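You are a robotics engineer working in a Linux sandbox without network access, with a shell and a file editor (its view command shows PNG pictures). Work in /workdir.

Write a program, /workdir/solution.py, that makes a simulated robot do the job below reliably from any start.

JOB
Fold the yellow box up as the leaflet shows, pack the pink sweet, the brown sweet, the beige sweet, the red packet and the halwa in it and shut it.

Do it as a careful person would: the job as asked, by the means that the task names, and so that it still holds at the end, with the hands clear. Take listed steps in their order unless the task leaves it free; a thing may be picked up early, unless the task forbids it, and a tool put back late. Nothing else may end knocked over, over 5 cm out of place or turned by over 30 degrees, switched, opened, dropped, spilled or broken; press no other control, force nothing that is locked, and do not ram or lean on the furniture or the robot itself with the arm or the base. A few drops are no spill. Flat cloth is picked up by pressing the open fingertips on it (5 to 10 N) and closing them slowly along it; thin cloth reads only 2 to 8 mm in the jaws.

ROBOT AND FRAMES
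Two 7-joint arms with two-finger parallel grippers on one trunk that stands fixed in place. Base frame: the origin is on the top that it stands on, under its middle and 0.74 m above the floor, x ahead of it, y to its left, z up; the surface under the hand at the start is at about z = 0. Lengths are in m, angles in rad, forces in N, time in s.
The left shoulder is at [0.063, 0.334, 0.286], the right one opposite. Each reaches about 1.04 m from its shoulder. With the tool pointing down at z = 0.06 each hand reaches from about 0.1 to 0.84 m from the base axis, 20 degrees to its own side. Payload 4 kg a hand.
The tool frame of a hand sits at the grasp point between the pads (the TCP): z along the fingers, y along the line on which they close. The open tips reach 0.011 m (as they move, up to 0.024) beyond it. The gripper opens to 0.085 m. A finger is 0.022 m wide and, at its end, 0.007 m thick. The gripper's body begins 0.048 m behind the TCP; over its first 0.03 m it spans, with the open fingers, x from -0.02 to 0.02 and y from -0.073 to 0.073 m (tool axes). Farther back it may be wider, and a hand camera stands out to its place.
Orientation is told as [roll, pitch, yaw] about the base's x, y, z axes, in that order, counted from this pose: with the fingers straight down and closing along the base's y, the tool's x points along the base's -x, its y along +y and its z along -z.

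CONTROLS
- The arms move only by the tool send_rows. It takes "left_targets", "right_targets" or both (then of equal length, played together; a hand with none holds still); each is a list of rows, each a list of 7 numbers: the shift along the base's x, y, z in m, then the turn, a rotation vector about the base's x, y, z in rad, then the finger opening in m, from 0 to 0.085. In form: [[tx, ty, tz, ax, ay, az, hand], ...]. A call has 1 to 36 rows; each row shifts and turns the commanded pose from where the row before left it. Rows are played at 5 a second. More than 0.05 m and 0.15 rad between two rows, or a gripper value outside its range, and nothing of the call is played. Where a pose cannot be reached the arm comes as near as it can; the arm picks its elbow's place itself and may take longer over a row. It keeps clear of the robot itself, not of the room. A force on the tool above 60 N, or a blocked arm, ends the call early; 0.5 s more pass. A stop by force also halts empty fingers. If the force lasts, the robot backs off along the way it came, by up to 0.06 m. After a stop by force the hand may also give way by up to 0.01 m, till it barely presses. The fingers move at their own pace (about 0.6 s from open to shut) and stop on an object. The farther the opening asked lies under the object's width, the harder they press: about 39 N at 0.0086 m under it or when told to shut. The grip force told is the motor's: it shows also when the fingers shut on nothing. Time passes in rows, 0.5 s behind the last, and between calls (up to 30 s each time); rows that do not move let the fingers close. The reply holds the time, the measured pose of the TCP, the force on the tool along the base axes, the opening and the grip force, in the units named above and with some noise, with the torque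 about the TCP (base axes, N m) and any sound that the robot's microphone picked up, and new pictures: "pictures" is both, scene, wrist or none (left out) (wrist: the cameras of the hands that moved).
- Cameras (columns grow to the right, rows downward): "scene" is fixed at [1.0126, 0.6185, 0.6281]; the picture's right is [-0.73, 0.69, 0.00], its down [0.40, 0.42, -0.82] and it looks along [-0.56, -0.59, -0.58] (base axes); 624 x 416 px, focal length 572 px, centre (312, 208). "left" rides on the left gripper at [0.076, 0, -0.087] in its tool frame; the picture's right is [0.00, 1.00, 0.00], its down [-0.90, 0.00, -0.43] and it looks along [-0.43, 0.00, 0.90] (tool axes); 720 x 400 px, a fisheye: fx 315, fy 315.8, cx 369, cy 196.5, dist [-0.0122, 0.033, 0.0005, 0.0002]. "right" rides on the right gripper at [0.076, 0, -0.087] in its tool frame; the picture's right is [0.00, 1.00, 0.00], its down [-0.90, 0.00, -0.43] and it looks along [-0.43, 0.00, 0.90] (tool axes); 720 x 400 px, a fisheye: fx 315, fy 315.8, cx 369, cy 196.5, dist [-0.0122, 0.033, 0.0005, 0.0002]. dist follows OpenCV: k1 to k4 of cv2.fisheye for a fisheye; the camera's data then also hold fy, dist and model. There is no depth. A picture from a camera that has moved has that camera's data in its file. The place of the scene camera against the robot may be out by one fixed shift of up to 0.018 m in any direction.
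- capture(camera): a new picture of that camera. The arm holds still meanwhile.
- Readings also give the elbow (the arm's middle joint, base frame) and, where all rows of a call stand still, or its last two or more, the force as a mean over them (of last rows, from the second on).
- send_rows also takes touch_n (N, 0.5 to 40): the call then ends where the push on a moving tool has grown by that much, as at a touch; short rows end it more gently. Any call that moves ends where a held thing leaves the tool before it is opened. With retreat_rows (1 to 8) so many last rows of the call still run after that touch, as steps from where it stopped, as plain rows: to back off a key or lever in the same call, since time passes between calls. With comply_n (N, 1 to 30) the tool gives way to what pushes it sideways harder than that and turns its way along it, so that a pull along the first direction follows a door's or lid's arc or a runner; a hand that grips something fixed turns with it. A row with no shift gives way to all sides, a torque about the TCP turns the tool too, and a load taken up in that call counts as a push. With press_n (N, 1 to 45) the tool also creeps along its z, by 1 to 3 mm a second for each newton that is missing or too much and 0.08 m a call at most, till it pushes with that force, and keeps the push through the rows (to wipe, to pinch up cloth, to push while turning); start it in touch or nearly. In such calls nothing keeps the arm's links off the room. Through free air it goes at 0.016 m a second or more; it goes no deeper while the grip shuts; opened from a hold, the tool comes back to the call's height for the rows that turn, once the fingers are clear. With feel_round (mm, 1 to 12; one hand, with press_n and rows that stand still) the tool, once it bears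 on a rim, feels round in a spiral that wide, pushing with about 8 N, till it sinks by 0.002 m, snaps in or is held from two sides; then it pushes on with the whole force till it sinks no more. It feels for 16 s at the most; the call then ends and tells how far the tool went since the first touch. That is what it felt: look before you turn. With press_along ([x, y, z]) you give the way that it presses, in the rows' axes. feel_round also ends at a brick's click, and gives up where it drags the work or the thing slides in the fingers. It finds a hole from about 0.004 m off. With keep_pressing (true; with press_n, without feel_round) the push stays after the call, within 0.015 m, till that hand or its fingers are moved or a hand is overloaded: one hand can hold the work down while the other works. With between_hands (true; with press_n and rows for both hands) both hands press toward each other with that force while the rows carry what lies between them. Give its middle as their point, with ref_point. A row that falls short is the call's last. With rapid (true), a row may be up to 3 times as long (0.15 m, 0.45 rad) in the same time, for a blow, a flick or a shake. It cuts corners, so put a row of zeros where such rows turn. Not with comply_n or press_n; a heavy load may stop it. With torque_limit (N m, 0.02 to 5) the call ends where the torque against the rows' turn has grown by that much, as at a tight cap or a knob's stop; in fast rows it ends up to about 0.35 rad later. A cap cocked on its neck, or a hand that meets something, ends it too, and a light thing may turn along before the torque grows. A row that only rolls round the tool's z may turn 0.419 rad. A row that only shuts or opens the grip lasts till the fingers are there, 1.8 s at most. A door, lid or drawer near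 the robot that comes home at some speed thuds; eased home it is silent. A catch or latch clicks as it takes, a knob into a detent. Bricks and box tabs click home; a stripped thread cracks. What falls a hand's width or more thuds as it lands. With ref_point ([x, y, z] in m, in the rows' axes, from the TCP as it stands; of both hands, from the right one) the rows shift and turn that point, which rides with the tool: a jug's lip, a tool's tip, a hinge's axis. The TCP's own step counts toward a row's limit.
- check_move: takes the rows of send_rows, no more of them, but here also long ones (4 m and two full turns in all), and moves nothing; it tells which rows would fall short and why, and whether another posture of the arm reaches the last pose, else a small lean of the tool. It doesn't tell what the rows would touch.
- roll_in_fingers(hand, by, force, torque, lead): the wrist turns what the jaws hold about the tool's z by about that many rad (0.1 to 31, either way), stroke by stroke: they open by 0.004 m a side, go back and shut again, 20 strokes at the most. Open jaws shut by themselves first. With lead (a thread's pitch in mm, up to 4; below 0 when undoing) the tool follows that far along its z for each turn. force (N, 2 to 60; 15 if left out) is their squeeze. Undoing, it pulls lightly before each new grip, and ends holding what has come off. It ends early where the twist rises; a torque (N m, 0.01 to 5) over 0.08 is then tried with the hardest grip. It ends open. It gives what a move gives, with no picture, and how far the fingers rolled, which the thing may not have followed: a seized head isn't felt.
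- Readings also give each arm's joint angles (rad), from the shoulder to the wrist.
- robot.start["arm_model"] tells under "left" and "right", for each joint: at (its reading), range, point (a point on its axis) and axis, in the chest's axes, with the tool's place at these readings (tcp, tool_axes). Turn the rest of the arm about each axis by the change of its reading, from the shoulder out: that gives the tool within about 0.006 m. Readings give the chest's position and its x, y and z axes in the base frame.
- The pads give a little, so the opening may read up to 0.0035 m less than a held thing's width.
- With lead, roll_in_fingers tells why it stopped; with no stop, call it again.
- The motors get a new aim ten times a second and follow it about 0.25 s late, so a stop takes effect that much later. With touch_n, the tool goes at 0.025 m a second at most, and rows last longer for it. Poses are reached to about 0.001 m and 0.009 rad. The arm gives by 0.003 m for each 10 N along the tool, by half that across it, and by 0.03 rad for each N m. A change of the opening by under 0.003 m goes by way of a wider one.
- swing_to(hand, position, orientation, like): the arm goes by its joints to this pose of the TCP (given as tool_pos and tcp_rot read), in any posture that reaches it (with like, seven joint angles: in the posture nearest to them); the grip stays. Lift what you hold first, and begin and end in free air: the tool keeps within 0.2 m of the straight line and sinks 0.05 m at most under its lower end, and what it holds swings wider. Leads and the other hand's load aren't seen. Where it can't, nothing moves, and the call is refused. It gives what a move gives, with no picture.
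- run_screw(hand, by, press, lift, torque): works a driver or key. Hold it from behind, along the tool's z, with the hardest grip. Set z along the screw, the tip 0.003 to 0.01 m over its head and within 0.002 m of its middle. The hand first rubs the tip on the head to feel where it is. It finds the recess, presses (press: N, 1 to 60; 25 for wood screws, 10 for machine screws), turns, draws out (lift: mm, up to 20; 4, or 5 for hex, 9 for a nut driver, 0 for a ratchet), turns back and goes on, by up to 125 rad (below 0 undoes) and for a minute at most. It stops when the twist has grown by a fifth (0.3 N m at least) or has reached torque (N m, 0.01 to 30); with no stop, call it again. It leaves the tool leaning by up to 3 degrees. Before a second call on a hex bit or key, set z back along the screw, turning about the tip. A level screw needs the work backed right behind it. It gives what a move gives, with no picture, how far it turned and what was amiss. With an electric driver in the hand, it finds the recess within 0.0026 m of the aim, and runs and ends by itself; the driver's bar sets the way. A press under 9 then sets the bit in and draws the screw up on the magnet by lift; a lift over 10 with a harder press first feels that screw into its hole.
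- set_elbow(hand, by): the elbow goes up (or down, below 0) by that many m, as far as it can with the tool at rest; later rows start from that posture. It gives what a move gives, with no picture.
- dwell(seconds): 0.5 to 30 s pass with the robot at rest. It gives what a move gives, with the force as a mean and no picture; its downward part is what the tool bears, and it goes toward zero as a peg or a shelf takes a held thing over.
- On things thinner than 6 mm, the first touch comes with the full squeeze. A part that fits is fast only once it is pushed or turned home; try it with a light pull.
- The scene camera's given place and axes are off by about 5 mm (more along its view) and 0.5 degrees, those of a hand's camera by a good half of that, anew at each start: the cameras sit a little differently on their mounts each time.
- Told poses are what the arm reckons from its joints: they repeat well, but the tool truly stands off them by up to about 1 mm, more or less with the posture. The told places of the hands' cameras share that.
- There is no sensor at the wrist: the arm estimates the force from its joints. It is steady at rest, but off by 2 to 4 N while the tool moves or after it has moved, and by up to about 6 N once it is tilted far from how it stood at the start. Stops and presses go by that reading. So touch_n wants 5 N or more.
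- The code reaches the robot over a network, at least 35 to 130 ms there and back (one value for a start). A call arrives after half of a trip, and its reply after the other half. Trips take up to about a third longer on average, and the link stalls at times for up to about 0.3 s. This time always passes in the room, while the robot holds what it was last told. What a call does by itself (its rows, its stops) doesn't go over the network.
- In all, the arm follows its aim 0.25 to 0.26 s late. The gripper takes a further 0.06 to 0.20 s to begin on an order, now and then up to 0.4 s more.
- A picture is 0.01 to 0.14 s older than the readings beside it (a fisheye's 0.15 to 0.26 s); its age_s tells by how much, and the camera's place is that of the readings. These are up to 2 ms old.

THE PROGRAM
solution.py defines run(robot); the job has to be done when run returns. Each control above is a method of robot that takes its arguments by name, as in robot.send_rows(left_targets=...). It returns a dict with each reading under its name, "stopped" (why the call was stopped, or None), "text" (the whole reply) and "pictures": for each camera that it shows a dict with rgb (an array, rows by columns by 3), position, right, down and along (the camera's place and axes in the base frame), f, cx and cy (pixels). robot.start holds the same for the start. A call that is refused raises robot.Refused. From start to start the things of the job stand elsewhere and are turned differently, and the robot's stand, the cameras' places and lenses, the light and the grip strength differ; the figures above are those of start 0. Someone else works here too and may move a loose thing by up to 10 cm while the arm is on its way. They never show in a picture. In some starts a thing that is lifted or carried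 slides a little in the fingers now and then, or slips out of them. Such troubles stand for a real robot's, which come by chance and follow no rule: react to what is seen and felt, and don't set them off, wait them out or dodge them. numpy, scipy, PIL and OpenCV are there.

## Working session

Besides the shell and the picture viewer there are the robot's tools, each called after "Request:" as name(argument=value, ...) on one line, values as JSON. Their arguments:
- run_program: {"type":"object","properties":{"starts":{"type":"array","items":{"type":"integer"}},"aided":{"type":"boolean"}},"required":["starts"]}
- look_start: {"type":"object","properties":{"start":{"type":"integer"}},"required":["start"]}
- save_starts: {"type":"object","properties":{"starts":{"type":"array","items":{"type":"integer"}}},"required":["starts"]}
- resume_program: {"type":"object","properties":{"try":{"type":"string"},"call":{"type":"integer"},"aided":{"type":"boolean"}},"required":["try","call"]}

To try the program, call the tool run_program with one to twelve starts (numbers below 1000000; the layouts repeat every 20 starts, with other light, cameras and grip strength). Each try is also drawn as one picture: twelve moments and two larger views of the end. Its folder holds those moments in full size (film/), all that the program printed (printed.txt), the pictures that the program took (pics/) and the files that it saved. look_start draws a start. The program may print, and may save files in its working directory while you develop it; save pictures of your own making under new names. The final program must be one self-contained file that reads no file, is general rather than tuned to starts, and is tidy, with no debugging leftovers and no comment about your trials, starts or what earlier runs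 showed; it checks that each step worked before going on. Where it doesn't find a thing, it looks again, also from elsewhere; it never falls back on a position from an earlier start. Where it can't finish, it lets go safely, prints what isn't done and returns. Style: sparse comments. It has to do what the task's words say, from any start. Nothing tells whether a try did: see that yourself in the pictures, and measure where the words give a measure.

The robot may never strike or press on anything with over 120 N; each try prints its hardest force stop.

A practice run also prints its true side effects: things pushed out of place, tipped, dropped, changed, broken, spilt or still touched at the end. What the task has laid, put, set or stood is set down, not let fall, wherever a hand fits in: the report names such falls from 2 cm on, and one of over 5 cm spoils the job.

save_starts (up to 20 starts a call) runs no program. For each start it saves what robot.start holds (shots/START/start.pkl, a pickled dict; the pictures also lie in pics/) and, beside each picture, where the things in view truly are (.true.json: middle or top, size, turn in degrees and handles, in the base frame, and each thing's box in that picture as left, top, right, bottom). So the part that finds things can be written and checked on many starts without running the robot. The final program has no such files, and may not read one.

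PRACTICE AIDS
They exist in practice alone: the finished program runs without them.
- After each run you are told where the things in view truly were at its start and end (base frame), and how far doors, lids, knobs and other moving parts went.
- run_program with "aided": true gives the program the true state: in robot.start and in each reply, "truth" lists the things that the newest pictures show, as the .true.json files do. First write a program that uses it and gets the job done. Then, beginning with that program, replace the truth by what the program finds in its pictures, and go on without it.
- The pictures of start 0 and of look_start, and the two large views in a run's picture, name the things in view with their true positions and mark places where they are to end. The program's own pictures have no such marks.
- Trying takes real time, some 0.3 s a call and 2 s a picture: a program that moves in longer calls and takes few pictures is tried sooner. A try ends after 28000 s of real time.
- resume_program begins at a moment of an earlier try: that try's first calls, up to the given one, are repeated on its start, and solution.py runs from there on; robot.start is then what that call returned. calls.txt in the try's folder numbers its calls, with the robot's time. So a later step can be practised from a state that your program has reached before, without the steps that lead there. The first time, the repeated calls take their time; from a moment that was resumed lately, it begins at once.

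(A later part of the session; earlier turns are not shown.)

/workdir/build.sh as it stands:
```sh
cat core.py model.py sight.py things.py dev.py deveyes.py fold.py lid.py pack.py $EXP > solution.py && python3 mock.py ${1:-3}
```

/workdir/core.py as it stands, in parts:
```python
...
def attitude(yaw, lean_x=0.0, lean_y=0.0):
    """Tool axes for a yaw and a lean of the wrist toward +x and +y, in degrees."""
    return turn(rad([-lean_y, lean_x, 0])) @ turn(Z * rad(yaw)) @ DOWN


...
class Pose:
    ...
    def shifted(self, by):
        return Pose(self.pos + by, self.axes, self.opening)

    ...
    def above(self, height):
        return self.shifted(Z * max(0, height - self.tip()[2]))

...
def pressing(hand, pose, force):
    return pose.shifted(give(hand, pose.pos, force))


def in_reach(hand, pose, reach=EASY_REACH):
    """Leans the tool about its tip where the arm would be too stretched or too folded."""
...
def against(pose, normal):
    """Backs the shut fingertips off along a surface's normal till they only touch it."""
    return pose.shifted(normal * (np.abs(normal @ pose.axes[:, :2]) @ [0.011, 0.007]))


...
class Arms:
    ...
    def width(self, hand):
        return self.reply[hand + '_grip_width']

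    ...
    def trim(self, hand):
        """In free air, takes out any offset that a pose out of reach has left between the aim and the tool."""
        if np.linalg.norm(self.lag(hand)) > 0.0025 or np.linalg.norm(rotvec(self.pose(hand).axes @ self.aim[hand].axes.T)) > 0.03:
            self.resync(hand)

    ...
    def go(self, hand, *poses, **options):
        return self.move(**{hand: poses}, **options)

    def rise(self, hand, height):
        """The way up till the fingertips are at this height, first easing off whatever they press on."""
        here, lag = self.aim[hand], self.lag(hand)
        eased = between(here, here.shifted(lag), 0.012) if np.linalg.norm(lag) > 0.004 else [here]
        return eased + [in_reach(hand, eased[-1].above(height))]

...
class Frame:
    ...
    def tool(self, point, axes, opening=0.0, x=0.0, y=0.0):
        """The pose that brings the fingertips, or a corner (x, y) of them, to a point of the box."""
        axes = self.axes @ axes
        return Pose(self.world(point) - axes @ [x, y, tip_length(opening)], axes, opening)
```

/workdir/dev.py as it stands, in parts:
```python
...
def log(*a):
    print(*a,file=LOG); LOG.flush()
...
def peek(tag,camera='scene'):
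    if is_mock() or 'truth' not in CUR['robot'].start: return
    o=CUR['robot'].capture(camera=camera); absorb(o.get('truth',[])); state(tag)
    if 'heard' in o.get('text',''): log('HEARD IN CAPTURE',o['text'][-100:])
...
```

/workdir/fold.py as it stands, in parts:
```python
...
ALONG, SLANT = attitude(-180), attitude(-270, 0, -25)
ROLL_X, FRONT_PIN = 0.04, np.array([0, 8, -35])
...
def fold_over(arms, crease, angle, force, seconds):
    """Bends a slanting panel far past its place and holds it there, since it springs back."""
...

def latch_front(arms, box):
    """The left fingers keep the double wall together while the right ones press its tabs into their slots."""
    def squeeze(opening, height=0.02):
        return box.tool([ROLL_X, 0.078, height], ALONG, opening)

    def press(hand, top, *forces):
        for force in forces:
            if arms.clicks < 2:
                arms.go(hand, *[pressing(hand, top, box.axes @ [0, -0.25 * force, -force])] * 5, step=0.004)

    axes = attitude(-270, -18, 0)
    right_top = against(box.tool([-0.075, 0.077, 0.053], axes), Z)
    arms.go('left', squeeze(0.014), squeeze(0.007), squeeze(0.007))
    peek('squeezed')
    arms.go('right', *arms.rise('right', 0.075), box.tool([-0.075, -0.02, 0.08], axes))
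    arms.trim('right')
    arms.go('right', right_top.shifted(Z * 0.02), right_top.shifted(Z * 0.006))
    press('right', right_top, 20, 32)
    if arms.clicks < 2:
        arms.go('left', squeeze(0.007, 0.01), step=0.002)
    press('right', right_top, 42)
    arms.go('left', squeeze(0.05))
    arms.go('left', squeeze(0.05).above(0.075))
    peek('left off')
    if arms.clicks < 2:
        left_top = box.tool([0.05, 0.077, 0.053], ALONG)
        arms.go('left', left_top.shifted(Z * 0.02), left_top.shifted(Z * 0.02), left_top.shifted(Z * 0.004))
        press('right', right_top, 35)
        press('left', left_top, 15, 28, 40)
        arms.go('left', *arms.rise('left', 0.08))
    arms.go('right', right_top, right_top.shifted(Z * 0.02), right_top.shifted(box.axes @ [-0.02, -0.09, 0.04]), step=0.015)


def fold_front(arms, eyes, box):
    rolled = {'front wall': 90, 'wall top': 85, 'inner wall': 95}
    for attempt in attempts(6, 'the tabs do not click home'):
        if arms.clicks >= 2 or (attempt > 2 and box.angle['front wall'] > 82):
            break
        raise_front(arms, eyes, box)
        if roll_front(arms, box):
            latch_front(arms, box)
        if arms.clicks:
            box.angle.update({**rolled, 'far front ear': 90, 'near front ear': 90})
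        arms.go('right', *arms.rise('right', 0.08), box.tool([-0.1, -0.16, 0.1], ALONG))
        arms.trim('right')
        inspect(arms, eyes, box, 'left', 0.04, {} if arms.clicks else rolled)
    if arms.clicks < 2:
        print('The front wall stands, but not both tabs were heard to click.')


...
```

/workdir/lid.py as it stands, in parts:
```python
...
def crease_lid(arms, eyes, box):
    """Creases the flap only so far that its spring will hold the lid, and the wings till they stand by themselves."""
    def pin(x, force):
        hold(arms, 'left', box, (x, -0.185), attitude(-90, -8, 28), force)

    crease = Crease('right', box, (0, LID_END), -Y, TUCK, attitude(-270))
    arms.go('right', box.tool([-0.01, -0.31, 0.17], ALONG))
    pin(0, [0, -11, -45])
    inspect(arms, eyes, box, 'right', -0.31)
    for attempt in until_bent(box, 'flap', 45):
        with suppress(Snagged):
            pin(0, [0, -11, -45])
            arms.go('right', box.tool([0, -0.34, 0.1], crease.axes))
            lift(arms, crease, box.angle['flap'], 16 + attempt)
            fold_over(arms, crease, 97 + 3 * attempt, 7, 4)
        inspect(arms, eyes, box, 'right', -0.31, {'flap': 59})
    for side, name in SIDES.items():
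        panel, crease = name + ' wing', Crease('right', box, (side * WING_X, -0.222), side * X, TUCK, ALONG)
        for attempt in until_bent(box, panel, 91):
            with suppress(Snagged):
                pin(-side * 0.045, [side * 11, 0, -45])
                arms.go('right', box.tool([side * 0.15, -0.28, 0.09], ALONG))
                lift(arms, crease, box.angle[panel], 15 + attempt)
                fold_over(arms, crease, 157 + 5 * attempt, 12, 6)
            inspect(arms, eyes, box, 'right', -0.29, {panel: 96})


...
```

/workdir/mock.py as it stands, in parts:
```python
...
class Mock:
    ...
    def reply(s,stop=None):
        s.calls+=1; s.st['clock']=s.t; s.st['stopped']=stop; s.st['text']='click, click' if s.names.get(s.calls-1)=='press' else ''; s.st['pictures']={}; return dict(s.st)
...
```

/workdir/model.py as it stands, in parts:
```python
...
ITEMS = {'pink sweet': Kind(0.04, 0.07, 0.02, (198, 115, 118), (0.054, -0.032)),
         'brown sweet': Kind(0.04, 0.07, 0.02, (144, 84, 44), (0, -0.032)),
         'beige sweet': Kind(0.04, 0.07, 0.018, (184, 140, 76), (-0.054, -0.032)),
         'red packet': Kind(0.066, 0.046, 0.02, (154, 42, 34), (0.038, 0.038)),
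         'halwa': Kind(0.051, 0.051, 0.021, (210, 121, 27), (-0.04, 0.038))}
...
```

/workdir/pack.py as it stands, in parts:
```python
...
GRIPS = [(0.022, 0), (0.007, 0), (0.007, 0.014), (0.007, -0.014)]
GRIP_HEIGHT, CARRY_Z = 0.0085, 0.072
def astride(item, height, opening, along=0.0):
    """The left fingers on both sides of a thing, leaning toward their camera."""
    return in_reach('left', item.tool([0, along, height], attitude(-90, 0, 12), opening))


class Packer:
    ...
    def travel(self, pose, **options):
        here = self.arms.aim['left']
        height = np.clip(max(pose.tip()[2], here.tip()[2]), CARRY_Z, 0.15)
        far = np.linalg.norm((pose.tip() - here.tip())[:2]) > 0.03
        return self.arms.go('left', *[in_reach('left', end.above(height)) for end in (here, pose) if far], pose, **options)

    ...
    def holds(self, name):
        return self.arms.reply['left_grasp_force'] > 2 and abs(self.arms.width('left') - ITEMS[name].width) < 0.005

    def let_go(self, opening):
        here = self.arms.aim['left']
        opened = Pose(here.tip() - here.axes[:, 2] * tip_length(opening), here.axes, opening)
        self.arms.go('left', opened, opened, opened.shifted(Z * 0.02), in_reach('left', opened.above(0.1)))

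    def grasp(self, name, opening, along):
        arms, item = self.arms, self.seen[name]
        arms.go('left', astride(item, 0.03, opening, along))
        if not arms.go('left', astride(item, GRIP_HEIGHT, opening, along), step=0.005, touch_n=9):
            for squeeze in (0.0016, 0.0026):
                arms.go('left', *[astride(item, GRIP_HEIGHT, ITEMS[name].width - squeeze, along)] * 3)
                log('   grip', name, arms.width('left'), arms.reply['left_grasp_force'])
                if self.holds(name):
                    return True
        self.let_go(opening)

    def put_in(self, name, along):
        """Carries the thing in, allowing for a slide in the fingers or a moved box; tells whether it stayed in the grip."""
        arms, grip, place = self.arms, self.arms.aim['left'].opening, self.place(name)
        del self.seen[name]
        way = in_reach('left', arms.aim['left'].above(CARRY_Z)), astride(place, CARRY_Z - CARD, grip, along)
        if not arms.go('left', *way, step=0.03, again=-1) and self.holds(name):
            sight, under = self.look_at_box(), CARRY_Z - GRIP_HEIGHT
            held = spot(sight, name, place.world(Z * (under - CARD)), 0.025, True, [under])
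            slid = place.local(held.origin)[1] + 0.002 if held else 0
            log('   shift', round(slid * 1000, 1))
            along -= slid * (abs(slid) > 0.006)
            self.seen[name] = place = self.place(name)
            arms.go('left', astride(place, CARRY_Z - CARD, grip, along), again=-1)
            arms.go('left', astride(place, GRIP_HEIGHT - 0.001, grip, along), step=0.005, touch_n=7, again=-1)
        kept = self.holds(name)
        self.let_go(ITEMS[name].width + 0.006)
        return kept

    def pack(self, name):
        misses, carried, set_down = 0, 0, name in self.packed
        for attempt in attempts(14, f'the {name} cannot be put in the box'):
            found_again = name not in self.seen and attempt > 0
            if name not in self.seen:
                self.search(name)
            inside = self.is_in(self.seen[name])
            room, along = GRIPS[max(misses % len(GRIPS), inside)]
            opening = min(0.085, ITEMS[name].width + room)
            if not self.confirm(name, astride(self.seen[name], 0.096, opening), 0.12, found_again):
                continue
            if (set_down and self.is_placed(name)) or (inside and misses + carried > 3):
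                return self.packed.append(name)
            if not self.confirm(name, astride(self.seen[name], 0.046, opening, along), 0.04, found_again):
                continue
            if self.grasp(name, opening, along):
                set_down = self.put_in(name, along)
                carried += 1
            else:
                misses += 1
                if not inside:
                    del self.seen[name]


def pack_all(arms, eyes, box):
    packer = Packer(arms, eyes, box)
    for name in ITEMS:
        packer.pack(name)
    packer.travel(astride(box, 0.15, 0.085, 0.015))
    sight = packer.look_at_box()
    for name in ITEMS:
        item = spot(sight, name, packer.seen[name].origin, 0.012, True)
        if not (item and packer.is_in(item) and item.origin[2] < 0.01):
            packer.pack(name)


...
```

```bash
cd /workdir && python3 - <<'EOF'
def sub(fn, old, new):
    s=open(fn).read()
    assert s.count(old)==1, (fn, s.count(old), old[:60])
    open(fn,'w').write(s.replace(old,new))
s=open('fold.py').read()
a=s.index('def latch_front('); b=s.index('def fold_front(')
s=s[:a]+'''def latch_front(arms, box):
    """The left fingers keep the double wall together while the right ones start its tabs; then both press them home."""
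    def squeeze(opening, height=0.02):
        return box.tool([ROLL_X, 0.078, height], ALONG, opening)

    def press(hand, *forces):
        for force in forces:
            arms.go(hand, *[pressing(hand, top[hand], box.axes @ [0, -0.25 * force, -force])] * 5, step=0.004)

    axes = attitude(-270, -18, 0)
    top = {'left': box.tool([0.05, 0.077, 0.052], ALONG), 'right': against(box.tool([-0.075, 0.077, 0.053], axes), Z)}
    arms.go('left', squeeze(0.014), squeeze(0.007), squeeze(0.007))
    peek('squeezed')
    arms.go('right', *arms.rise('right', 0.075), box.tool([-0.075, -0.02, 0.08], axes))
    arms.trim('right')
    arms.go('right', top['right'].shifted(Z * 0.02), top['right'].shifted(Z * 0.006))
    press('right', 20, 32)
    if arms.clicks < 2:
        arms.go('left', squeeze(0.007, 0.01), step=0.002)
    if arms.clicks < 2:
        press('right', 42)
    arms.go('left', squeeze(0.05))
    arms.go('left', squeeze(0.05).above(0.075))
    peek('left off')
    arms.trim('left')
    arms.go('left', *[top['left'].shifted(Z * height) for height in (0.02, 0.02, 0.004)])
    press('right', 33)
    press('left', 15, 28)
    if arms.clicks < 2:
        press('left', 40)
    peek('home')
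    arms.go('left', *arms.rise('left', 0.08))
    arms.go('right', *[top['right'].shifted(box.axes @ by) for by in (0 * Z, 0.02 * Z, [-0.02, -0.09, 0.04])], step=0.015)


'''+s[b:]
open('fold.py','w').write(s)
sub('lid.py','fold_over(arms, crease, 157 + 5 * attempt, 12, 6)','fold_over(arms, crease, 155 - 2 * side + 5 * attempt, 12, 6)')
s=open('pack.py').read()
a=s.index('    def grasp('); b=s.index('    def put_in(')
s=s[:a]+'''    def reach_down(self, name, opening, along):
        """Tells whether the fingers got down beside a thing without meeting anything."""
        self.arms.go('left', astride(self.seen[name], 0.03, opening, along))
        return not self.arms.go('left', astride(self.seen[name], GRIP_HEIGHT, opening, along), step=0.005, touch_n=9)

    def grip(self, name, along):
        for squeeze in (0.0016, 0.0026):
            self.arms.go('left', *[astride(self.seen[name], GRIP_HEIGHT, ITEMS[name].width - squeeze, along)] * 3)
            log('   grip', name, self.arms.width('left'), self.arms.reply['left_grasp_force'])
            if self.holds(name):
                return True
        return False

'''+s[b:]
open('pack.py','w').write(s)
sub('pack.py','''            if self.grasp(name, opening, along):
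                set_down = self.put_in(name, along)
                carried += 1
            else:
                misses += 1
                if not inside:
                    del self.seen[name]
''','''            down = self.reach_down(name, opening, along)
            if down and self.grip(name, along):
                set_down = self.put_in(name, along)
            else:
                self.let_go(opening)
                if not inside:
                    del self.seen[name]
            bumps += not down
            regrips += inside
''')
sub('pack.py','misses, carried, set_down = 0, 0, name in self.packed','bumps, regrips, set_down = 0, 0, name in self.packed')
sub('pack.py','GRIPS[max(misses % len(GRIPS), inside)]','GRIPS[1 + bumps % 3 if inside else bumps % 4]')
sub('pack.py','(inside and misses + carried > 3)','(inside and regrips > 3)')
EOF
sh build.sh 3 | head -2; sed -n '1,135p' pack.py
```

```text
The box is folded, packed and shut.
ok: t=577 calls=220 pics=52


OVERVIEWS = [(0.48, 0.3), (0.45, 0.48), (0.55, 0.12), (0.55, -0.02), (0.38, 0.36), (0.58, 0.4), (0.4, 0.62)]
GRIPS = [(0.022, 0), (0.007, 0), (0.007, 0.014), (0.007, -0.014)]
GRIP_HEIGHT, CARRY_Z = 0.0085, 0.072


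def astride(item, height, opening, along=0.0):
    """The left fingers on both sides of a thing, leaning toward their camera."""
    return in_reach('left', item.tool([0, along, height], attitude(-90, 0, 12), opening))


class Packer:
    def __init__(self, arms, eyes, box):
        self.arms, self.eyes, self.box = arms, eyes, box
        self.seen, self.packed = {}, []

    def place(self, name):
        return Frame(*self.box.world([*ITEMS[name].place, 0])[:2], self.box.yaw, CARD)

    def is_in(self, item):
        return bool(np.all(np.abs(self.box.local(item.origin)[:2]) < [0.078, 0.06]))

    def is_placed(self, name):
        item, place = self.seen[name], self.place(name)
        askew = name != 'halwa' and abs(wrap(2 * (item.yaw - place.yaw))) > rad(14)
        return np.all(np.abs(place.local(item.origin)) < 0.006) and not askew

    def facing(self, name, item):
        """Turns a thing's frame so that the wrist keeps clear of the shoulder, or near the box of the lid."""
        out = item.origin - SHOULDER['left']
        best = self.box.yaw if self.box.local(item.origin)[1] < 0.14 else np.arctan2(out[1], out[0]) - rad(70)
        return Frame(*item.origin[:2], best if name == 'halwa' else best + wrap(2 * (item.yaw - best)) / 2, item.origin[2])

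    def travel(self, pose, **options):
        here = self.arms.aim['left']
        height = np.clip(max(pose.tip()[2], here.tip()[2]), CARRY_Z, 0.15)
        far = np.linalg.norm((pose.tip() - here.tip())[:2]) > 0.03
        return self.arms.go('left', *[in_reach('left', end.above(height)) for end in (here, pose) if far], pose, **options)

    def look(self):
        self.arms.trim('left')
        return self.eyes.look('left')

    def look_at_box(self):
        sight, before = self.look(), self.box.state()
        self.eyes.follow(self.box, [sight], {}, (None, NEARBY))
        if np.all(np.abs(self.box.state() - before)[:3] < [0.006, 0.006, 0.05]):
            self.box.adopt(before)
        return sight

    def search(self, name):
        for x, y in OVERVIEWS:
            self.travel(in_reach('left', Pose([x, y, 0.28], attitude(-90), 0.085)))
            sight = self.look()
            for other in ITEMS:
                if other not in self.packed and other not in self.seen:
                    item = spot(sight, other, np.array([x, y, TRAY_Z]), 0.25)
                    if item:
                        self.seen[other] = self.facing(other, item)
            if name in self.seen:
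                return
        raise Failed(f'the {name} is nowhere to be seen')

    def confirm(self, name, view, span, trusted):
        """Looks at a thing again from close by, where glare may hide it; tells whether it lies where it lay."""
        self.travel(view)
        item, sight = self.seen[name], self.look()
        now = spot(sight, name, item.origin, span)
        if now:
            self.seen[name] = now = self.facing(name, now)
            return np.linalg.norm(now.origin - item.origin) < 0.012 and abs(now.yaw - item.yaw) < 0.5
        faint = spot(sight, name, item.origin, 0.006, True, [item.origin[2]])
        if not (trusted or (faint and np.linalg.norm(faint.origin - item.origin) < 0.008)):
            del self.seen[name]
        return name in self.seen

    def holds(self, name):
        return self.arms.reply['left_grasp_force'] > 2 and abs(self.arms.width('left') - ITEMS[name].width) < 0.005

    def let_go(self, opening):
        here = self.arms.aim['left']
        opened = Pose(here.tip() - here.axes[:, 2] * tip_length(opening), here.axes, opening)
        self.arms.go('left', opened, opened, opened.shifted(Z * 0.02), in_reach('left', opened.above(0.1)))

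    def reach_down(self, name, opening, along):
        """Tells whether the fingers got down beside a thing without meeting anything."""
        self.arms.go('left', astride(self.seen[name], 0.03, opening, along))
        return not self.arms.go('left', astride(self.seen[name], GRIP_HEIGHT, opening, along), step=0.005, touch_n=9)

    def grip(self, name, along):
        for squeeze in (0.0016, 0.0026):
            self.arms.go('left', *[astride(self.seen[name], GRIP_HEIGHT, ITEMS[name].width - squeeze, along)] * 3)
            log('   grip', name, self.arms.width('left'), self.arms.reply['left_grasp_force'])
            if self.holds(name):
                return True
        return False

    def put_in(self, name, along):
        """Carries the thing in, allowing for a slide in the fingers or a moved box; tells whether it stayed in the grip."""
        arms, grip, place = self.arms, self.arms.aim['left'].opening, self.place(name)
        del self.seen[name]
        way = in_reach('left', arms.aim['left'].above(CARRY_Z)), astride(place, CARRY_Z - CARD, grip, along)
        if not arms.go('left', *way, step=0.03, again=-1) and self.holds(name):
            sight, under = self.look_at_box(), CARRY_Z - GRIP_HEIGHT
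            held = spot(sight, name, place.world(Z * (under - CARD)), 0.025, True, [under])
            slid = place.local(held.origin)[1] + 0.002 if held else 0
            log('   shift', round(slid * 1000, 1))
            along -= slid * (abs(slid) > 0.006)
            self.seen[name] = place = self.place(name)
            arms.go('left', astride(place, CARRY_Z - CARD, grip, along), again=-1)
            arms.go('left', astride(place, GRIP_HEIGHT - 0.001, grip, along), step=0.005, touch_n=7, again=-1)
        kept = self.holds(name)
        self.let_go(ITEMS[name].width + 0.006)
        return kept

    def pack(self, name):
        bumps, regrips, set_down = 0, 0, name in self.packed
        for attempt in attempts(14, f'the {name} cannot be put in the box'):
            found_again = name not in self.seen and attempt > 0
            if name not in self.seen:
                self.search(name)
            inside = self.is_in(self.seen[name])
            room, along = GRIPS[1 + bumps % 3 if inside else bumps % 4]
            opening = min(0.085, ITEMS[name].width + room)
            if not self.confirm(name, astride(self.seen[name], 0.096, opening), 0.12, found_again):
                continue
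            if (set_down and self.is_placed(name)) or (inside and regrips > 3):
                return self.packed.append(name)
            if not self.confirm(name, astride(self.seen[name], 0.046, opening, along), 0.04, found_again):
                continue
            down = self.reach_down(name, opening, along)
            if down and self.grip(name, along):
                set_down = self.put_in(name, along)
            else:
```

```bash
cd /workdir && python3 - <<'EOF'
def sub(fn, old, new):
    s=open(fn).read()
    assert s.count(old)==1, (fn, s.count(old), old[:60])
    open(fn,'w').write(s.replace(old,new))
sub('pack.py','''        self.arms, self.eyes, self.box = arms, eyes, box
        self.seen, self.packed = {}, []
''','''        self.arms, self.eyes, self.box, self.seen = arms, eyes, box, {}
''')
sub('pack.py','if other not in self.packed and other not in self.seen:','if other not in self.seen:')
sub('pack.py','''    def pack(self, name):
        bumps, regrips, set_down = 0, 0, name in self.packed
''','''    def pack(self, name, set_down=False):
        bumps = regrips = 0
''')
sub('pack.py','                return self.packed.append(name)','                return')
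sub('pack.py','''item.origin[2] < 0.01):
            packer.pack(name)''','''item.origin[2] < 0.01):
            packer.pack(name, set_down=True)''')
sub('pack.py','''    def travel(self, pose, **options):''','''    def travel(self, pose):''')
sub('pack.py','''        return self.arms.go('left', *[in_reach('left', end.above(height)) for end in (here, pose) if far], pose, **options)''','''        self.arms.go('left', *[in_reach('left', end.above(height)) for end in (here, pose) if far], pose)''')
EOF
sh build.sh 3 | head -2; mkdir -p old/v043; cp core.py model.py sight.py things.py fold.py lid.py pack.py old/v043/
```

```text
The box is folded, packed and shut.
ok: t=577 calls=220 pics=52
```

Request:
run_program(starts=[52,58,44,61,62,66,68,73,77,63,65,69], aided=true)

```text
start 52: the program ran to its end; ended at 667 s after 322 calls; force stops 0; side effects: none; picture: runs/043_start52/film.png
truly, at the start (base frame, m): yellow box middle [0.612, 0.002, 0.002], turned -171.0 degrees; sweet middle [0.49, 0.262, 0.014], turned 130.0 degrees; yellow box inside top [0.612, 0.001, 0.003], turned -171.0 degrees; sweet middle [0.43, 0.335, 0.014], turned 130.0 degrees; sweet middle [0.369, 0.409, 0.013], turned 130.0 degrees; red packet middle [0.463, 0.424, 0.014], turned 130.0 degrees; halwa middle [0.527, 0.347, 0.015], turned 40.0 degrees; sweet box leaflet middle [0.25, -0.098, 0.133], turned 98.0 degrees; yellow box right side middle [0.493, -0.016, 0.002], turned to 0.0 degrees (shut 90.0, open 0.0); yellow box right front ear middle [0.476, 0.09, 0.002], turned to -0.0 degrees (shut 90.0, open 0.0); yellow box right back ear middle [0.509, -0.12, 0.002], turned to 0.0 degrees (shut 90.0, open 0.0); sweet tray middle [0.464, 0.36, 0.005],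 turned 40.0 degrees; yellow box front wall middle [0.596, 0.107, 0.002], turned to -0.0 degrees (shut 90.0, open 0.0); yellow box wall top middle [0.592, 0.134, 0.002], turned to -0.0 degrees (shut 90.0, open 0.0); yellow box right lid wing middle [0.534, -0.221, 0.002], turned to 0.0 degrees (shut 90.0, open 0.0); yellow box back wall middle [0.628, -0.102, 0.002], turned to -0.0 degrees (shut 90.0, open 0.0)
truly, at the end (base frame, m): yellow box inside top [0.574, -0.051, 0.003], turned -177.0 degrees; yellow box wall top middle [0.569, 0.029, 0.05], turned to 84.0 degrees (shut 90.0, open 0.0); yellow box front wall middle [0.569, 0.033, 0.026], turned to 89.4 degrees (shut 90.0, open 0.0); yellow box lid flap middle [0.569, 0.021, 0.029], turned to 87.2 degrees (shut 90.0, open 0.0); yellow box inner wall middle [0.569, 0.025, 0.027], turned to 95.1 degrees (shut 90.0, open 0.0); yellow box lid middle [0.574, -0.056, 0.049], turned to 92.6 degrees (shut 90.0, open 0.0); yellow box back wall middle [0.578, -0.131, 0.026], turned to 87.9 degrees (shut 90.0, open 0.0); yellow box left back ear middle [0.648, -0.123, 0.026], turned to 89.4 degrees (shut 90.0, open 0.0); yellow box right lid wing middle [0.483, -0.058, 0.03], turned to 93.0 degrees (shut 90.0, open 0.0); yellow box right side middle [0.477, -0.055, 0.026], turned to 89.2 degrees (shut 90.0, open 0.0); yellow box left lid wing middle [0.664, -0.047, 0.03], turned to 94.9 degrees (shut 90.0, open 0.0); yellow box left side middle [0.67, -0.043, 0.026], turned to 89.2 degrees (shut 90.0, open 0.0); sweet tray middle [0.464, 0.36, 0.005], turned 40.0 degrees; sweet box leaflet middle [0.25, -0.098, 0.133], turned 98.0 degrees
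truly, parts that move: yellow box right side turns from 90 (shut) to 0 (open) degrees: 0 at the start, 0 to 157.6 on the way, 89.2 at the end; yellow box right front ear turns from 90 (shut) to 0 (open) degrees: -0 at the start, -68.2 to 144.8 on the way, 89.6 at the end; yellow box right back ear turns from 90 (shut) to 0 (open) degrees: 0 at the start, -68.1 to 140.8 on the way, 89.4 at the end; yellow box front wall turns from 90 (shut) to 0 (open) degrees: -0 at the start, -0.3 to 90.6 on the way, 89.4 at the end; yellow box wall top turns from 90 (shut) to 0 (open) degrees: -0 at the start, -0 to 90.9 on the way, 84 at the end; yellow box right lid wing turns from 90 (shut) to 0 (open) degrees: 0 at the start, 0 to 161.1 on the way, 93 at the end; yellow box back wall turns from 90 (shut) to 0 (open) degrees: -0 at the start, -0.1 to 90.5 on the way, 87.9 at the end; yellow box lid turns from 90 (shut) to 0 (open) degrees: 0 at the start, -0.1 to 92.6 on the way, 92.6 at the end
The box is folded, packed and shut.

start 58: the program ran to its end; ended at 627 s after 306 calls; force stops 0; side effects: none; picture: runs/043_start58/film.png
truly, at the start (base frame, m): yellow box middle [0.568, -0.037, 0.002], turned -157.0 degrees; sweet middle [0.434, 0.412, 0.014], turned -60.0 degrees; yellow box inside top [0.568, -0.038, 0.003], turned -157.0 degrees; sweet middle [0.482, 0.33, 0.014], turned -60.0 degrees; sweet middle [0.53, 0.248, 0.013], turned -60.0 degrees; red packet middle [0.435, 0.248, 0.014], turned -60.0 degrees; halwa middle [0.384, 0.334, 0.015], turned -150.0 degrees; yellow box right front ear middle [0.414, 0.014, 0.002], turned to -0.0 degrees (shut 90.0, open 0.0); sweet box leaflet middle [0.284, -0.15, 0.133], turned 98.0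 degrees; yellow box inner wall middle [0.504, 0.11, 0.002], turned to -0.0 degrees (shut 90.0, open 0.0); yellow box wall top middle [0.515, 0.085, 0.002], turned to -0.0 degrees (shut 90.0, open 0.0); yellow box right side middle [0.457, -0.084, 0.002], turned to 0.0 degrees (shut 90.0, open 0.0); yellow box front wall middle [0.526, 0.06, 0.002], turned to -0.0 degrees (shut 90.0, open 0.0); yellow box right back ear middle [0.498, -0.181, 0.002], turned to 0.0 degrees (shut 90.0, open 0.0); sweet tray middle [0.444, 0.311, 0.005], turned -150.0 degrees; yellow box left front ear middle [0.636, 0.109, 0.002], turned to -0.0 degrees (shut 90.0, open 0.0)
truly, at the end (base frame, m): yellow box inside top [0.58, -0.042, 0.003], turned -180.0 degrees; yellow box wall top middle [0.579, 0.038, 0.05], turned to 84.9 degrees (shut 90.0, open 0.0); yellow box front wall middle [0.579, 0.041, 0.026], turned to 89.4 degrees (shut 90.0, open 0.0); yellow box inner wall middle [0.579, 0.034, 0.027], turned to 94.3 degrees (shut 90.0, open 0.0); yellow box lid flap middle [0.579, 0.03, 0.028], turned to 86.2 degrees (shut 90.0, open 0.0); yellow box lid middle [0.58, -0.048, 0.048], turned to 93.4 degrees (shut 90.0, open 0.0); yellow box back wall middle [0.581, -0.123, 0.026], turned to 87.4 degrees (shut 90.0, open 0.0); yellow box left back ear middle [0.65, -0.118, 0.026], turned to 89.4 degrees (shut 90.0, open 0.0); yellow box right lid wing middle [0.489, -0.045, 0.03], turned to 93.6 degrees (shut 90.0, open 0.0); yellow box right side middle [0.483, -0.041, 0.026], turned to 89.4 degrees (shut 90.0, open 0.0); yellow box left lid wing middle [0.67, -0.044, 0.03], turned to 95.0 degrees (shut 90.0, open 0.0); yellow box left side middle [0.677, -0.04, 0.026], turned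 to 89.4 degrees (shut 90.0, open 0.0); sweet box leaflet middle [0.284, -0.15, 0.133], turned 98.0 degrees; sweet tray middle [0.444, 0.311, 0.005], turned -150.0 degrees
truly, parts that move: yellow box right front ear turns from 90 (shut) to 0 (open) degrees: -0 at the start, -56 to 141.3 on the way, 89.6 at the end; yellow box inner wall turns from 90 (shut) to 0 (open) degrees: -0 at the start, -0.3 to 144.2 on the way, 94.3 at the end; yellow box wall top turns from 90 (shut) to 0 (open) degrees: -0 at the start, -0 to 91.4 on the way, 84.9 at the end; yellow box right side turns from 90 (shut) to 0 (open) degrees: 0 at the start, 0 to 153.9 on the way, 89.4 at the end; yellow box front wall turns from 90 (shut) to 0 (open) degrees: -0 at the start, -0.3 to 91.9 on the way, 89.4 at the end; yellow box right back ear turns from 90 (shut) to 0 (open) degrees: 0 at the start, -56 to 142 on the way, 89.4 at the end; yellow box left front ear turns from 90 (shut) to 0 (open) degrees: -0 at the start, -69.8 to 142.5 on the way, 89.6 at the end; yellow box right lid wing turns from 90 (shut) to 0 (open) degrees: 0 at the start, 0 to 160.9 on the way, 93.6 at the end
The box is folded, packed and shut.

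start 44: the program ran to its end; ended at 772 s after 382 calls; force stops 0; side effects: sweet tray was pushed out of place; picture: runs/043_start44/film.png
truly, at the start (base frame, m): yellow box middle [0.536, -0.065, 0.002], turned -170.0 degrees; sweet middle [0.61, 0.363, 0.014], turned -126.0 degrees; yellow box inside top [0.536, -0.067, 0.003], turned -170.0 degrees; sweet middle [0.554, 0.286, 0.014], turned -126.0 degrees; sweet middle [0.499, 0.209, 0.013], turned -126.0 degrees; red packet middle [0.46, 0.296, 0.014], turned -126.0 degrees; halwa middle [0.519, 0.377, 0.015], turned 144.0 degrees; sweet box leaflet middle [0.217, -0.054, 0.133], turned 86.0 degrees; yellow box right front ear middle [0.398, 0.019, 0.002], turned to -0.0 degrees (shut 90.0, open 0.0); yellow box right side middle [0.417, -0.087, 0.002], turned to 0.0 degrees (shut 90.0, open 0.0); yellow box front wall middle [0.517, 0.039, 0.002], turned to -0.0 degrees (shut 90.0, open 0.0); yellow box wall top middle [0.512, 0.066, 0.002], turned to -0.0 degrees (shut 90.0, open 0.0); yellow box inner wall middle [0.507, 0.092, 0.002], turned to 0.0 degrees (shut 90.0, open 0.0); yellow box right back ear middle [0.437, -0.19, 0.002], turned to 0.0 degrees (shut 90.0, open 0.0); sweet tray middle [0.522, 0.313, 0.005], turned 144.0 degrees; yellow box back wall middle [0.555, -0.169, 0.002], turned to -0.0 degrees (shut 90.0, open 0.0)
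truly, at the end (base frame, m): yellow box middle [0.543, 0.096, 0.002], turned -178.0 degrees; sweet middle [0.61, 0.089, 0.013], turned -88.0 degrees; sweet middle [0.544, 0.088, 0.013], turned -92.0 degrees; sweet middle [0.484, 0.081, 0.012], turned -92.0 degrees; red packet middle [0.583, 0.146, 0.013], turned 2.0 degrees; halwa middle [0.505, 0.142, 0.014], turned -157.0 degrees; yellow box lid flap middle [0.548, -0.074, 0.168], turned to 73.9 degrees (shut 90.0, open 0.0); yellow box lid middle [0.547, -0.061, 0.085], turned to 52.5 degrees (shut 90.0, open 0.0); yellow box left lid wing middle [0.635, -0.043, 0.095], turned to 103.3 degrees (shut 90.0, open 0.0); yellow box left back ear middle [0.614, 0.018, 0.025], turned to 86.3 degrees (shut 90.0, open 0.0); yellow box wall top middle [0.541, 0.174, 0.05], turned to 82.6 degrees (shut 90.0, open 0.0); yellow box back wall middle [0.546, -0.009, 0.008], turned to 15.4 degrees (shut 90.0, open 0.0); yellow box left side middle [0.639, 0.098, 0.026], turned to 91.6 degrees (shut 90.0, open 0.0); yellow box right side middle [0.447, 0.093, 0.026], turned to 91.6 degrees (shut 90.0, open 0.0); yellow box inner wall middle [0.541, 0.17, 0.027], turned to 96.5 degrees (shut 90.0, open 0.0); yellow box front wall middle [0.541, 0.178, 0.026], turned to 89.5 degrees (shut 90.0, open 0.0)
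truly, parts that move: yellow box right front ear turns from 90 (shut) to 0 (open) degrees: -0 at the start, -59.8 to 144.4 on the way, 89.6 at the end; yellow box right side turns from 90 (shut) to 0 (open) degrees: 0 at the start, 0 to 155.1 on the way, 91.6 at the end; yellow box front wall turns from 90 (shut) to 0 (open) degrees: -0 at the start, -0.3 to 90.8 on the way, 89.5 at the end; yellow box wall top turns from 90 (shut) to 0 (open) degrees: -0 at the start, -0 to 91.1 on the way, 82.6 at the end; yellow box inner wall turns from 90 (shut) to 0 (open) degrees: 0 at the start, -0.2 to 145.7 on the way, 96.5 at the end; yellow box right back ear turns from 90 (shut) to 0 (open) degrees: 0 at the start, -59.8 to 143 on the way, 86.2 at the end; yellow box back wall turns from 90 (shut) to 0 (open) degrees: -0 at the start, -0.1 to 85.7 on the way, 15.4 at the end; yellow box lid turns from 90 (shut) to 0 (open) degrees: 0 at the start, -0.1 to 108.1 on the way, 52.5 at the end
Stopped: the box cannot be made out. Not done: shutting the lid

start 61: the program ran to its end; ended at 706 s after 356 calls; force stops 0; side effects: none; picture: runs/043_start61/film.png
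truly, at the start (base frame, m): yellow box middle [0.553, -0.084, 0.002], turned -152.0 degrees; sweet middle [0.465, 0.377, 0.014], turned 179.0 degrees; yellow box inside top [0.554, -0.086, 0.003], turned -152.0 degrees; sweet middle [0.37, 0.378, 0.014], turned 179.0 degrees; sweet middle [0.275, 0.38, 0.013], turned 179.0 degrees; red packet middle [0.324, 0.461, 0.014], turned 179.0 degrees; halwa middle [0.424, 0.459, 0.015], turned 89.0 degrees; sweet box leaflet middle [0.265, -0.082, 0.133], turned 97.0 degrees; yellow box right front ear middle [0.396, -0.046, 0.002], turned to -0.0 degrees (shut 90.0, open 0.0); yellow box inner wall middle [0.479, 0.057, 0.002], turned to -0.0 degrees (shut 90.0, open 0.0); yellow box wall top middle [0.491, 0.033, 0.002], turned to -0.0 degrees (shut 90.0, open 0.0); yellow box front wall middle [0.504, 0.009, 0.002], turned to -0.0 degrees (shut 90.0, open 0.0); sweet tray middle [0.373, 0.42, 0.005], turned 89.0 degrees; yellow box right side middle [0.446, -0.141, 0.002], turned to 0.0 degrees (shut 90.0, open 0.0); yellow box left front ear middle [0.61, 0.067, 0.002], turned to -0.0 degrees (shut 90.0, open 0.0); yellow box left side middle [0.66, -0.028, 0.002], turned to 0.0 degrees (shut 90.0, open 0.0)
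truly, at the end (base frame, m): yellow box inside top [0.575, -0.045, 0.003], turned -179.0 degrees; yellow box wall top middle [0.574, 0.035, 0.05], turned to 84.0 degrees (shut 90.0, open 0.0); yellow box front wall middle [0.574, 0.039, 0.026], turned to 89.4 degrees (shut 90.0, open 0.0); yellow box inner wall middle [0.574, 0.032, 0.027], turned to 95.2 degrees (shut 90.0, open 0.0); yellow box lid flap middle [0.574, 0.027, 0.027], turned to 86.1 degrees (shut 90.0, open 0.0); yellow box lid middle [0.575, -0.05, 0.048], turned to 93.4 degrees (shut 90.0, open 0.0); yellow box back wall middle [0.576, -0.126, 0.026], turned to 87.4 degrees (shut 90.0, open 0.0); yellow box left back ear middle [0.646, -0.121, 0.026], turned to 89.4 degrees (shut 90.0, open 0.0); yellow box right side middle [0.479, -0.045, 0.026], turned to 89.4 degrees (shut 90.0, open 0.0); yellow box left lid wing middle [0.666, -0.046, 0.03], turned to 95.2 degrees (shut 90.0, open 0.0); yellow box left side middle [0.672, -0.042, 0.026], turned to 89.4 degrees (shut 90.0, open 0.0); sweet box leaflet middle [0.265, -0.082, 0.133], turned 97.0 degrees; sweet tray middle [0.373, 0.42, 0.005], turned 89.0 degrees
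truly, parts that move: yellow box right front ear turns from 90 (shut) to 0 (open) degrees: -0 at the start, -56.4 to 142.1 on the way, 89.6 at the end; yellow box inner wall turns from 90 (shut) to 0 (open) degrees: -0 at the start, -0.4 to 146.8 on the way, 95.2 at the end; yellow box wall top turns from 90 (shut) to 0 (open) degrees: -0 at the start, -1.9 to 91.2 on the way, 84 at the end; yellow box front wall turns from 90 (shut) to 0 (open) degrees: -0 at the start, -0.3 to 91.9 on the way, 89.4 at the end; yellow box right side turns from 90 (shut) to 0 (open) degrees: 0 at the start, 0 to 154 on the way, 89.4 at the end; yellow box left front ear turns from 90 (shut) to 0 (open) degrees: -0 at the start, -61.5 to 143.1 on the way, 89.6 at the end; yellow box left side turns from 90 (shut) to 0 (open) degrees: 0 at the start, 0 to 155.7 on the way, 89.4 at the end; yellow box right back ear turns from 90 (shut) to 0 (open) degrees: 0 at the start, -56.3 to 142.8 on the way, 89.4 at the end
The box is folded, packed and shut.

start 62: the program ran to its end; ended at 698 s after 338 calls; force stops 0; side effects: none; picture: runs/043_start62/film.png
truly, at the start (base frame, m): yellow box middle [0.575, 0.1, 0.002], turned -36.0 degrees; sweet middle [0.558, 0.49, 0.014], turned 180.0 degrees; yellow box inside top [0.576, 0.101, 0.003], turned -36.0 degrees; sweet middle [0.463, 0.49, 0.014], turned 180.0 degrees; sweet middle [0.368, 0.49, 0.013], turned 180.0 degrees; red packet middle [0.416, 0.572, 0.014], turned 180.0 degrees; halwa middle [0.516, 0.572, 0.015], turned 90.0 degrees; sweet box leaflet middle [0.268, 0.014, 0.133], turned 75.0 degrees; yellow box left front ear middle [0.414, 0.084, 0.002], turned to -0.0 degrees (shut 90.0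, open 0.0); yellow box inner wall middle [0.48, -0.03, 0.002], turned to -0.0 degrees (shut 90.0, open 0.0); sweet tray middle [0.466, 0.532, 0.005], turned 90.0 degrees; yellow box wall top middle [0.496, -0.008, 0.002], turned to -0.0 degrees (shut 90.0, open 0.0); yellow box front wall middle [0.512, 0.014, 0.002], turned to -0.0 degrees (shut 90.0, open 0.0); yellow box left side middle [0.477, 0.171, 0.002], turned to 0.0 degrees (shut 90.0, open 0.0); yellow box right front ear middle [0.608, -0.058, 0.002], turned to -0.0 degrees (shut 90.0, open 0.0); yellow box left back ear middle [0.54, 0.256, 0.002], turned to 0.0 degrees (shut 90.0, open 0.0)
truly, at the end (base frame, m): yellow box inside top [0.578, -0.047, 0.003], turned -179.0 degrees; yellow box wall top middle [0.577, 0.034, 0.05], turned to 84.7 degrees (shut 90.0, open 0.0); yellow box front wall middle [0.577, 0.037, 0.026], turned to 89.4 degrees (shut 90.0, open 0.0); yellow box inner wall middle [0.577, 0.03, 0.027], turned to 94.7 degrees (shut 90.0, open 0.0); yellow box lid flap middle [0.577, 0.026, 0.026], turned to 86.1 degrees (shut 90.0, open 0.0); yellow box back wall middle [0.579, -0.127, 0.026], turned to 88.1 degrees (shut 90.0, open 0.0); yellow box lid middle [0.578, -0.051, 0.047], turned to 93.5 degrees (shut 90.0, open 0.0); yellow box left back ear middle [0.649, -0.122, 0.026], turned to 89.4 degrees (shut 90.0, open 0.0); yellow box right side middle [0.481, -0.046, 0.026], turned to 89.4 degrees (shut 90.0, open 0.0); yellow box left lid wing middle [0.668, -0.048, 0.029], turned to 97.2 degrees (shut 90.0, open 0.0); yellow box left side middle [0.675, -0.044, 0.026], turned to 89.4 degrees (shut 90.0, open 0.0); sweet box leaflet middle [0.268, 0.014, 0.133], turned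 75.0 degrees
truly, parts that move: yellow box left front ear turns from 90 (shut) to 0 (open) degrees: -0 at the start, -68 to 144.1 on the way, 89.6 at the end; yellow box inner wall turns from 90 (shut) to 0 (open) degrees: -0 at the start, -0.3 to 142.3 on the way, 94.7 at the end; yellow box wall top turns from 90 (shut) to 0 (open) degrees: -0 at the start, -0 to 91.5 on the way, 84.7 at the end; yellow box front wall turns from 90 (shut) to 0 (open) degrees: -0 at the start, -0.3 to 91 on the way, 89.4 at the end; yellow box left side turns from 90 (shut) to 0 (open) degrees: 0 at the start, 0 to 157.7 on the way, 89.4 at the end; yellow box right front ear turns from 90 (shut) to 0 (open) degrees: -0 at the start, -68.3 to 144.1 on the way, 89.6 at the end; yellow box left back ear turns from 90 (shut) to 0 (open) degrees: 0 at the start, -68 to 144.5 on the way, 89.4 at the end; yellow box right side turns from 90 (shut) to 0 (open) degrees: 0 at the start, 0 to 157.7 on the way, 89.4 at the end
The box is folded, packed and shut.

start 66: the program ran to its end; ended at 643 s after 305 calls; force stops 0; side effects: none; picture: runs/043_start66/film.png
truly, at the start (base frame, m): yellow box middle [0.54, -0.089, 0.002], turned -170.0 degrees; sweet middle [0.55, 0.163, 0.014], turned 104.0 degrees; yellow box inside top [0.54, -0.091, 0.003], turned -170.0 degrees; sweet middle [0.527, 0.255, 0.014], turned 104.0 degrees; sweet middle [0.503, 0.347, 0.013], turned 104.0 degrees; red packet middle [0.594, 0.321, 0.014], turned 104.0 degrees; halwa middle [0.619, 0.225, 0.015], turned 14.0 degrees; sweet box leaflet middle [0.235, -0.19, 0.133], turned 92.0 degrees; yellow box right front ear middle [0.403, -0.004, 0.002], turned to -0.0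 degrees (shut 90.0, open 0.0); yellow box right side middle [0.421, -0.11, 0.002], turned to 0.0 degrees (shut 90.0, open 0.0); sweet tray middle [0.568, 0.263, 0.005], turned 14.0 degrees; yellow box front wall middle [0.522, 0.015, 0.002], turned to -0.0 degrees (shut 90.0, open 0.0); yellow box wall top middle [0.518, 0.042, 0.002], turned to -0.0 degrees (shut 90.0, open 0.0); yellow box right back ear middle [0.439, -0.213, 0.002], turned to 0.0 degrees (shut 90.0, open 0.0); yellow box inner wall middle [0.513, 0.068, 0.002], turned to -0.0 degrees (shut 90.0, open 0.0); yellow box back wall middle [0.558, -0.194, 0.002], turned to -0.0 degrees (shut 90.0, open 0.0)
truly, at the end (base frame, m): yellow box inside top [0.576, -0.037, 0.003], turned -180.0 degrees; yellow box wall top middle [0.576, 0.043, 0.05], turned to 84.1 degrees (shut 90.0, open 0.0); yellow box lid flap middle [0.576, 0.035, 0.029], turned to 86.5 degrees (shut 90.0, open 0.0); yellow box front wall middle [0.576, 0.047, 0.026], turned to 89.4 degrees (shut 90.0, open 0.0); yellow box inner wall middle [0.576, 0.04, 0.027], turned to 95.2 degrees (shut 90.0, open 0.0); yellow box lid middle [0.576, -0.042, 0.049], turned to 93.0 degrees (shut 90.0, open 0.0); yellow box back wall middle [0.576, -0.118, 0.026], turned to 87.4 degrees (shut 90.0, open 0.0); yellow box left back ear middle [0.646, -0.113, 0.026], turned to 89.4 degrees (shut 90.0, open 0.0); yellow box right side middle [0.479, -0.035, 0.026], turned to 89.3 degrees (shut 90.0, open 0.0); yellow box left lid wing middle [0.666, -0.039, 0.031], turned to 97.2 degrees (shut 90.0, open 0.0); yellow box left side middle [0.673, -0.035, 0.026], turned to 89.3 degrees (shut 90.0, open 0.0); sweet tray middle [0.568, 0.263, 0.005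], turned 14.0 degrees; sweet box leaflet middle [0.235, -0.19, 0.133], turned 92.0 degrees
truly, parts that move: yellow box right front ear turns from 90 (shut) to 0 (open) degrees: -0 at the start, -56.3 to 139.7 on the way, 89.6 at the end; yellow box right side turns from 90 (shut) to 0 (open) degrees: 0 at the start, 0 to 154 on the way, 89.3 at the end; yellow box front wall turns from 90 (shut) to 0 (open) degrees: -0 at the start, -0.3 to 91.4 on the way, 89.4 at the end; yellow box wall top turns from 90 (shut) to 0 (open) degrees: -0 at the start, -0 to 90.7 on the way, 84.1 at the end; yellow box right back ear turns from 90 (shut) to 0 (open) degrees: 0 at the start, -56.2 to 140.9 on the way, 89.4 at the end; yellow box inner wall turns from 90 (shut) to 0 (open) degrees: -0 at the start, -0.5 to 143.9 on the way, 95.2 at the end; yellow box back wall turns from 90 (shut) to 0 (open) degrees: -0 at the start, -0.1 to 88.8 on the way, 87.4 at the end; yellow box lid turns from 90 (shut) to 0 (open) degrees: 0 at the start, -0.2 to 93 on the way, 93 at the end
The box is folded, packed and shut.

start 68: the program ran to its end; ended at 675 s after 322 calls; force stops 0; side effects: none; picture: runs/043_start68/film.png
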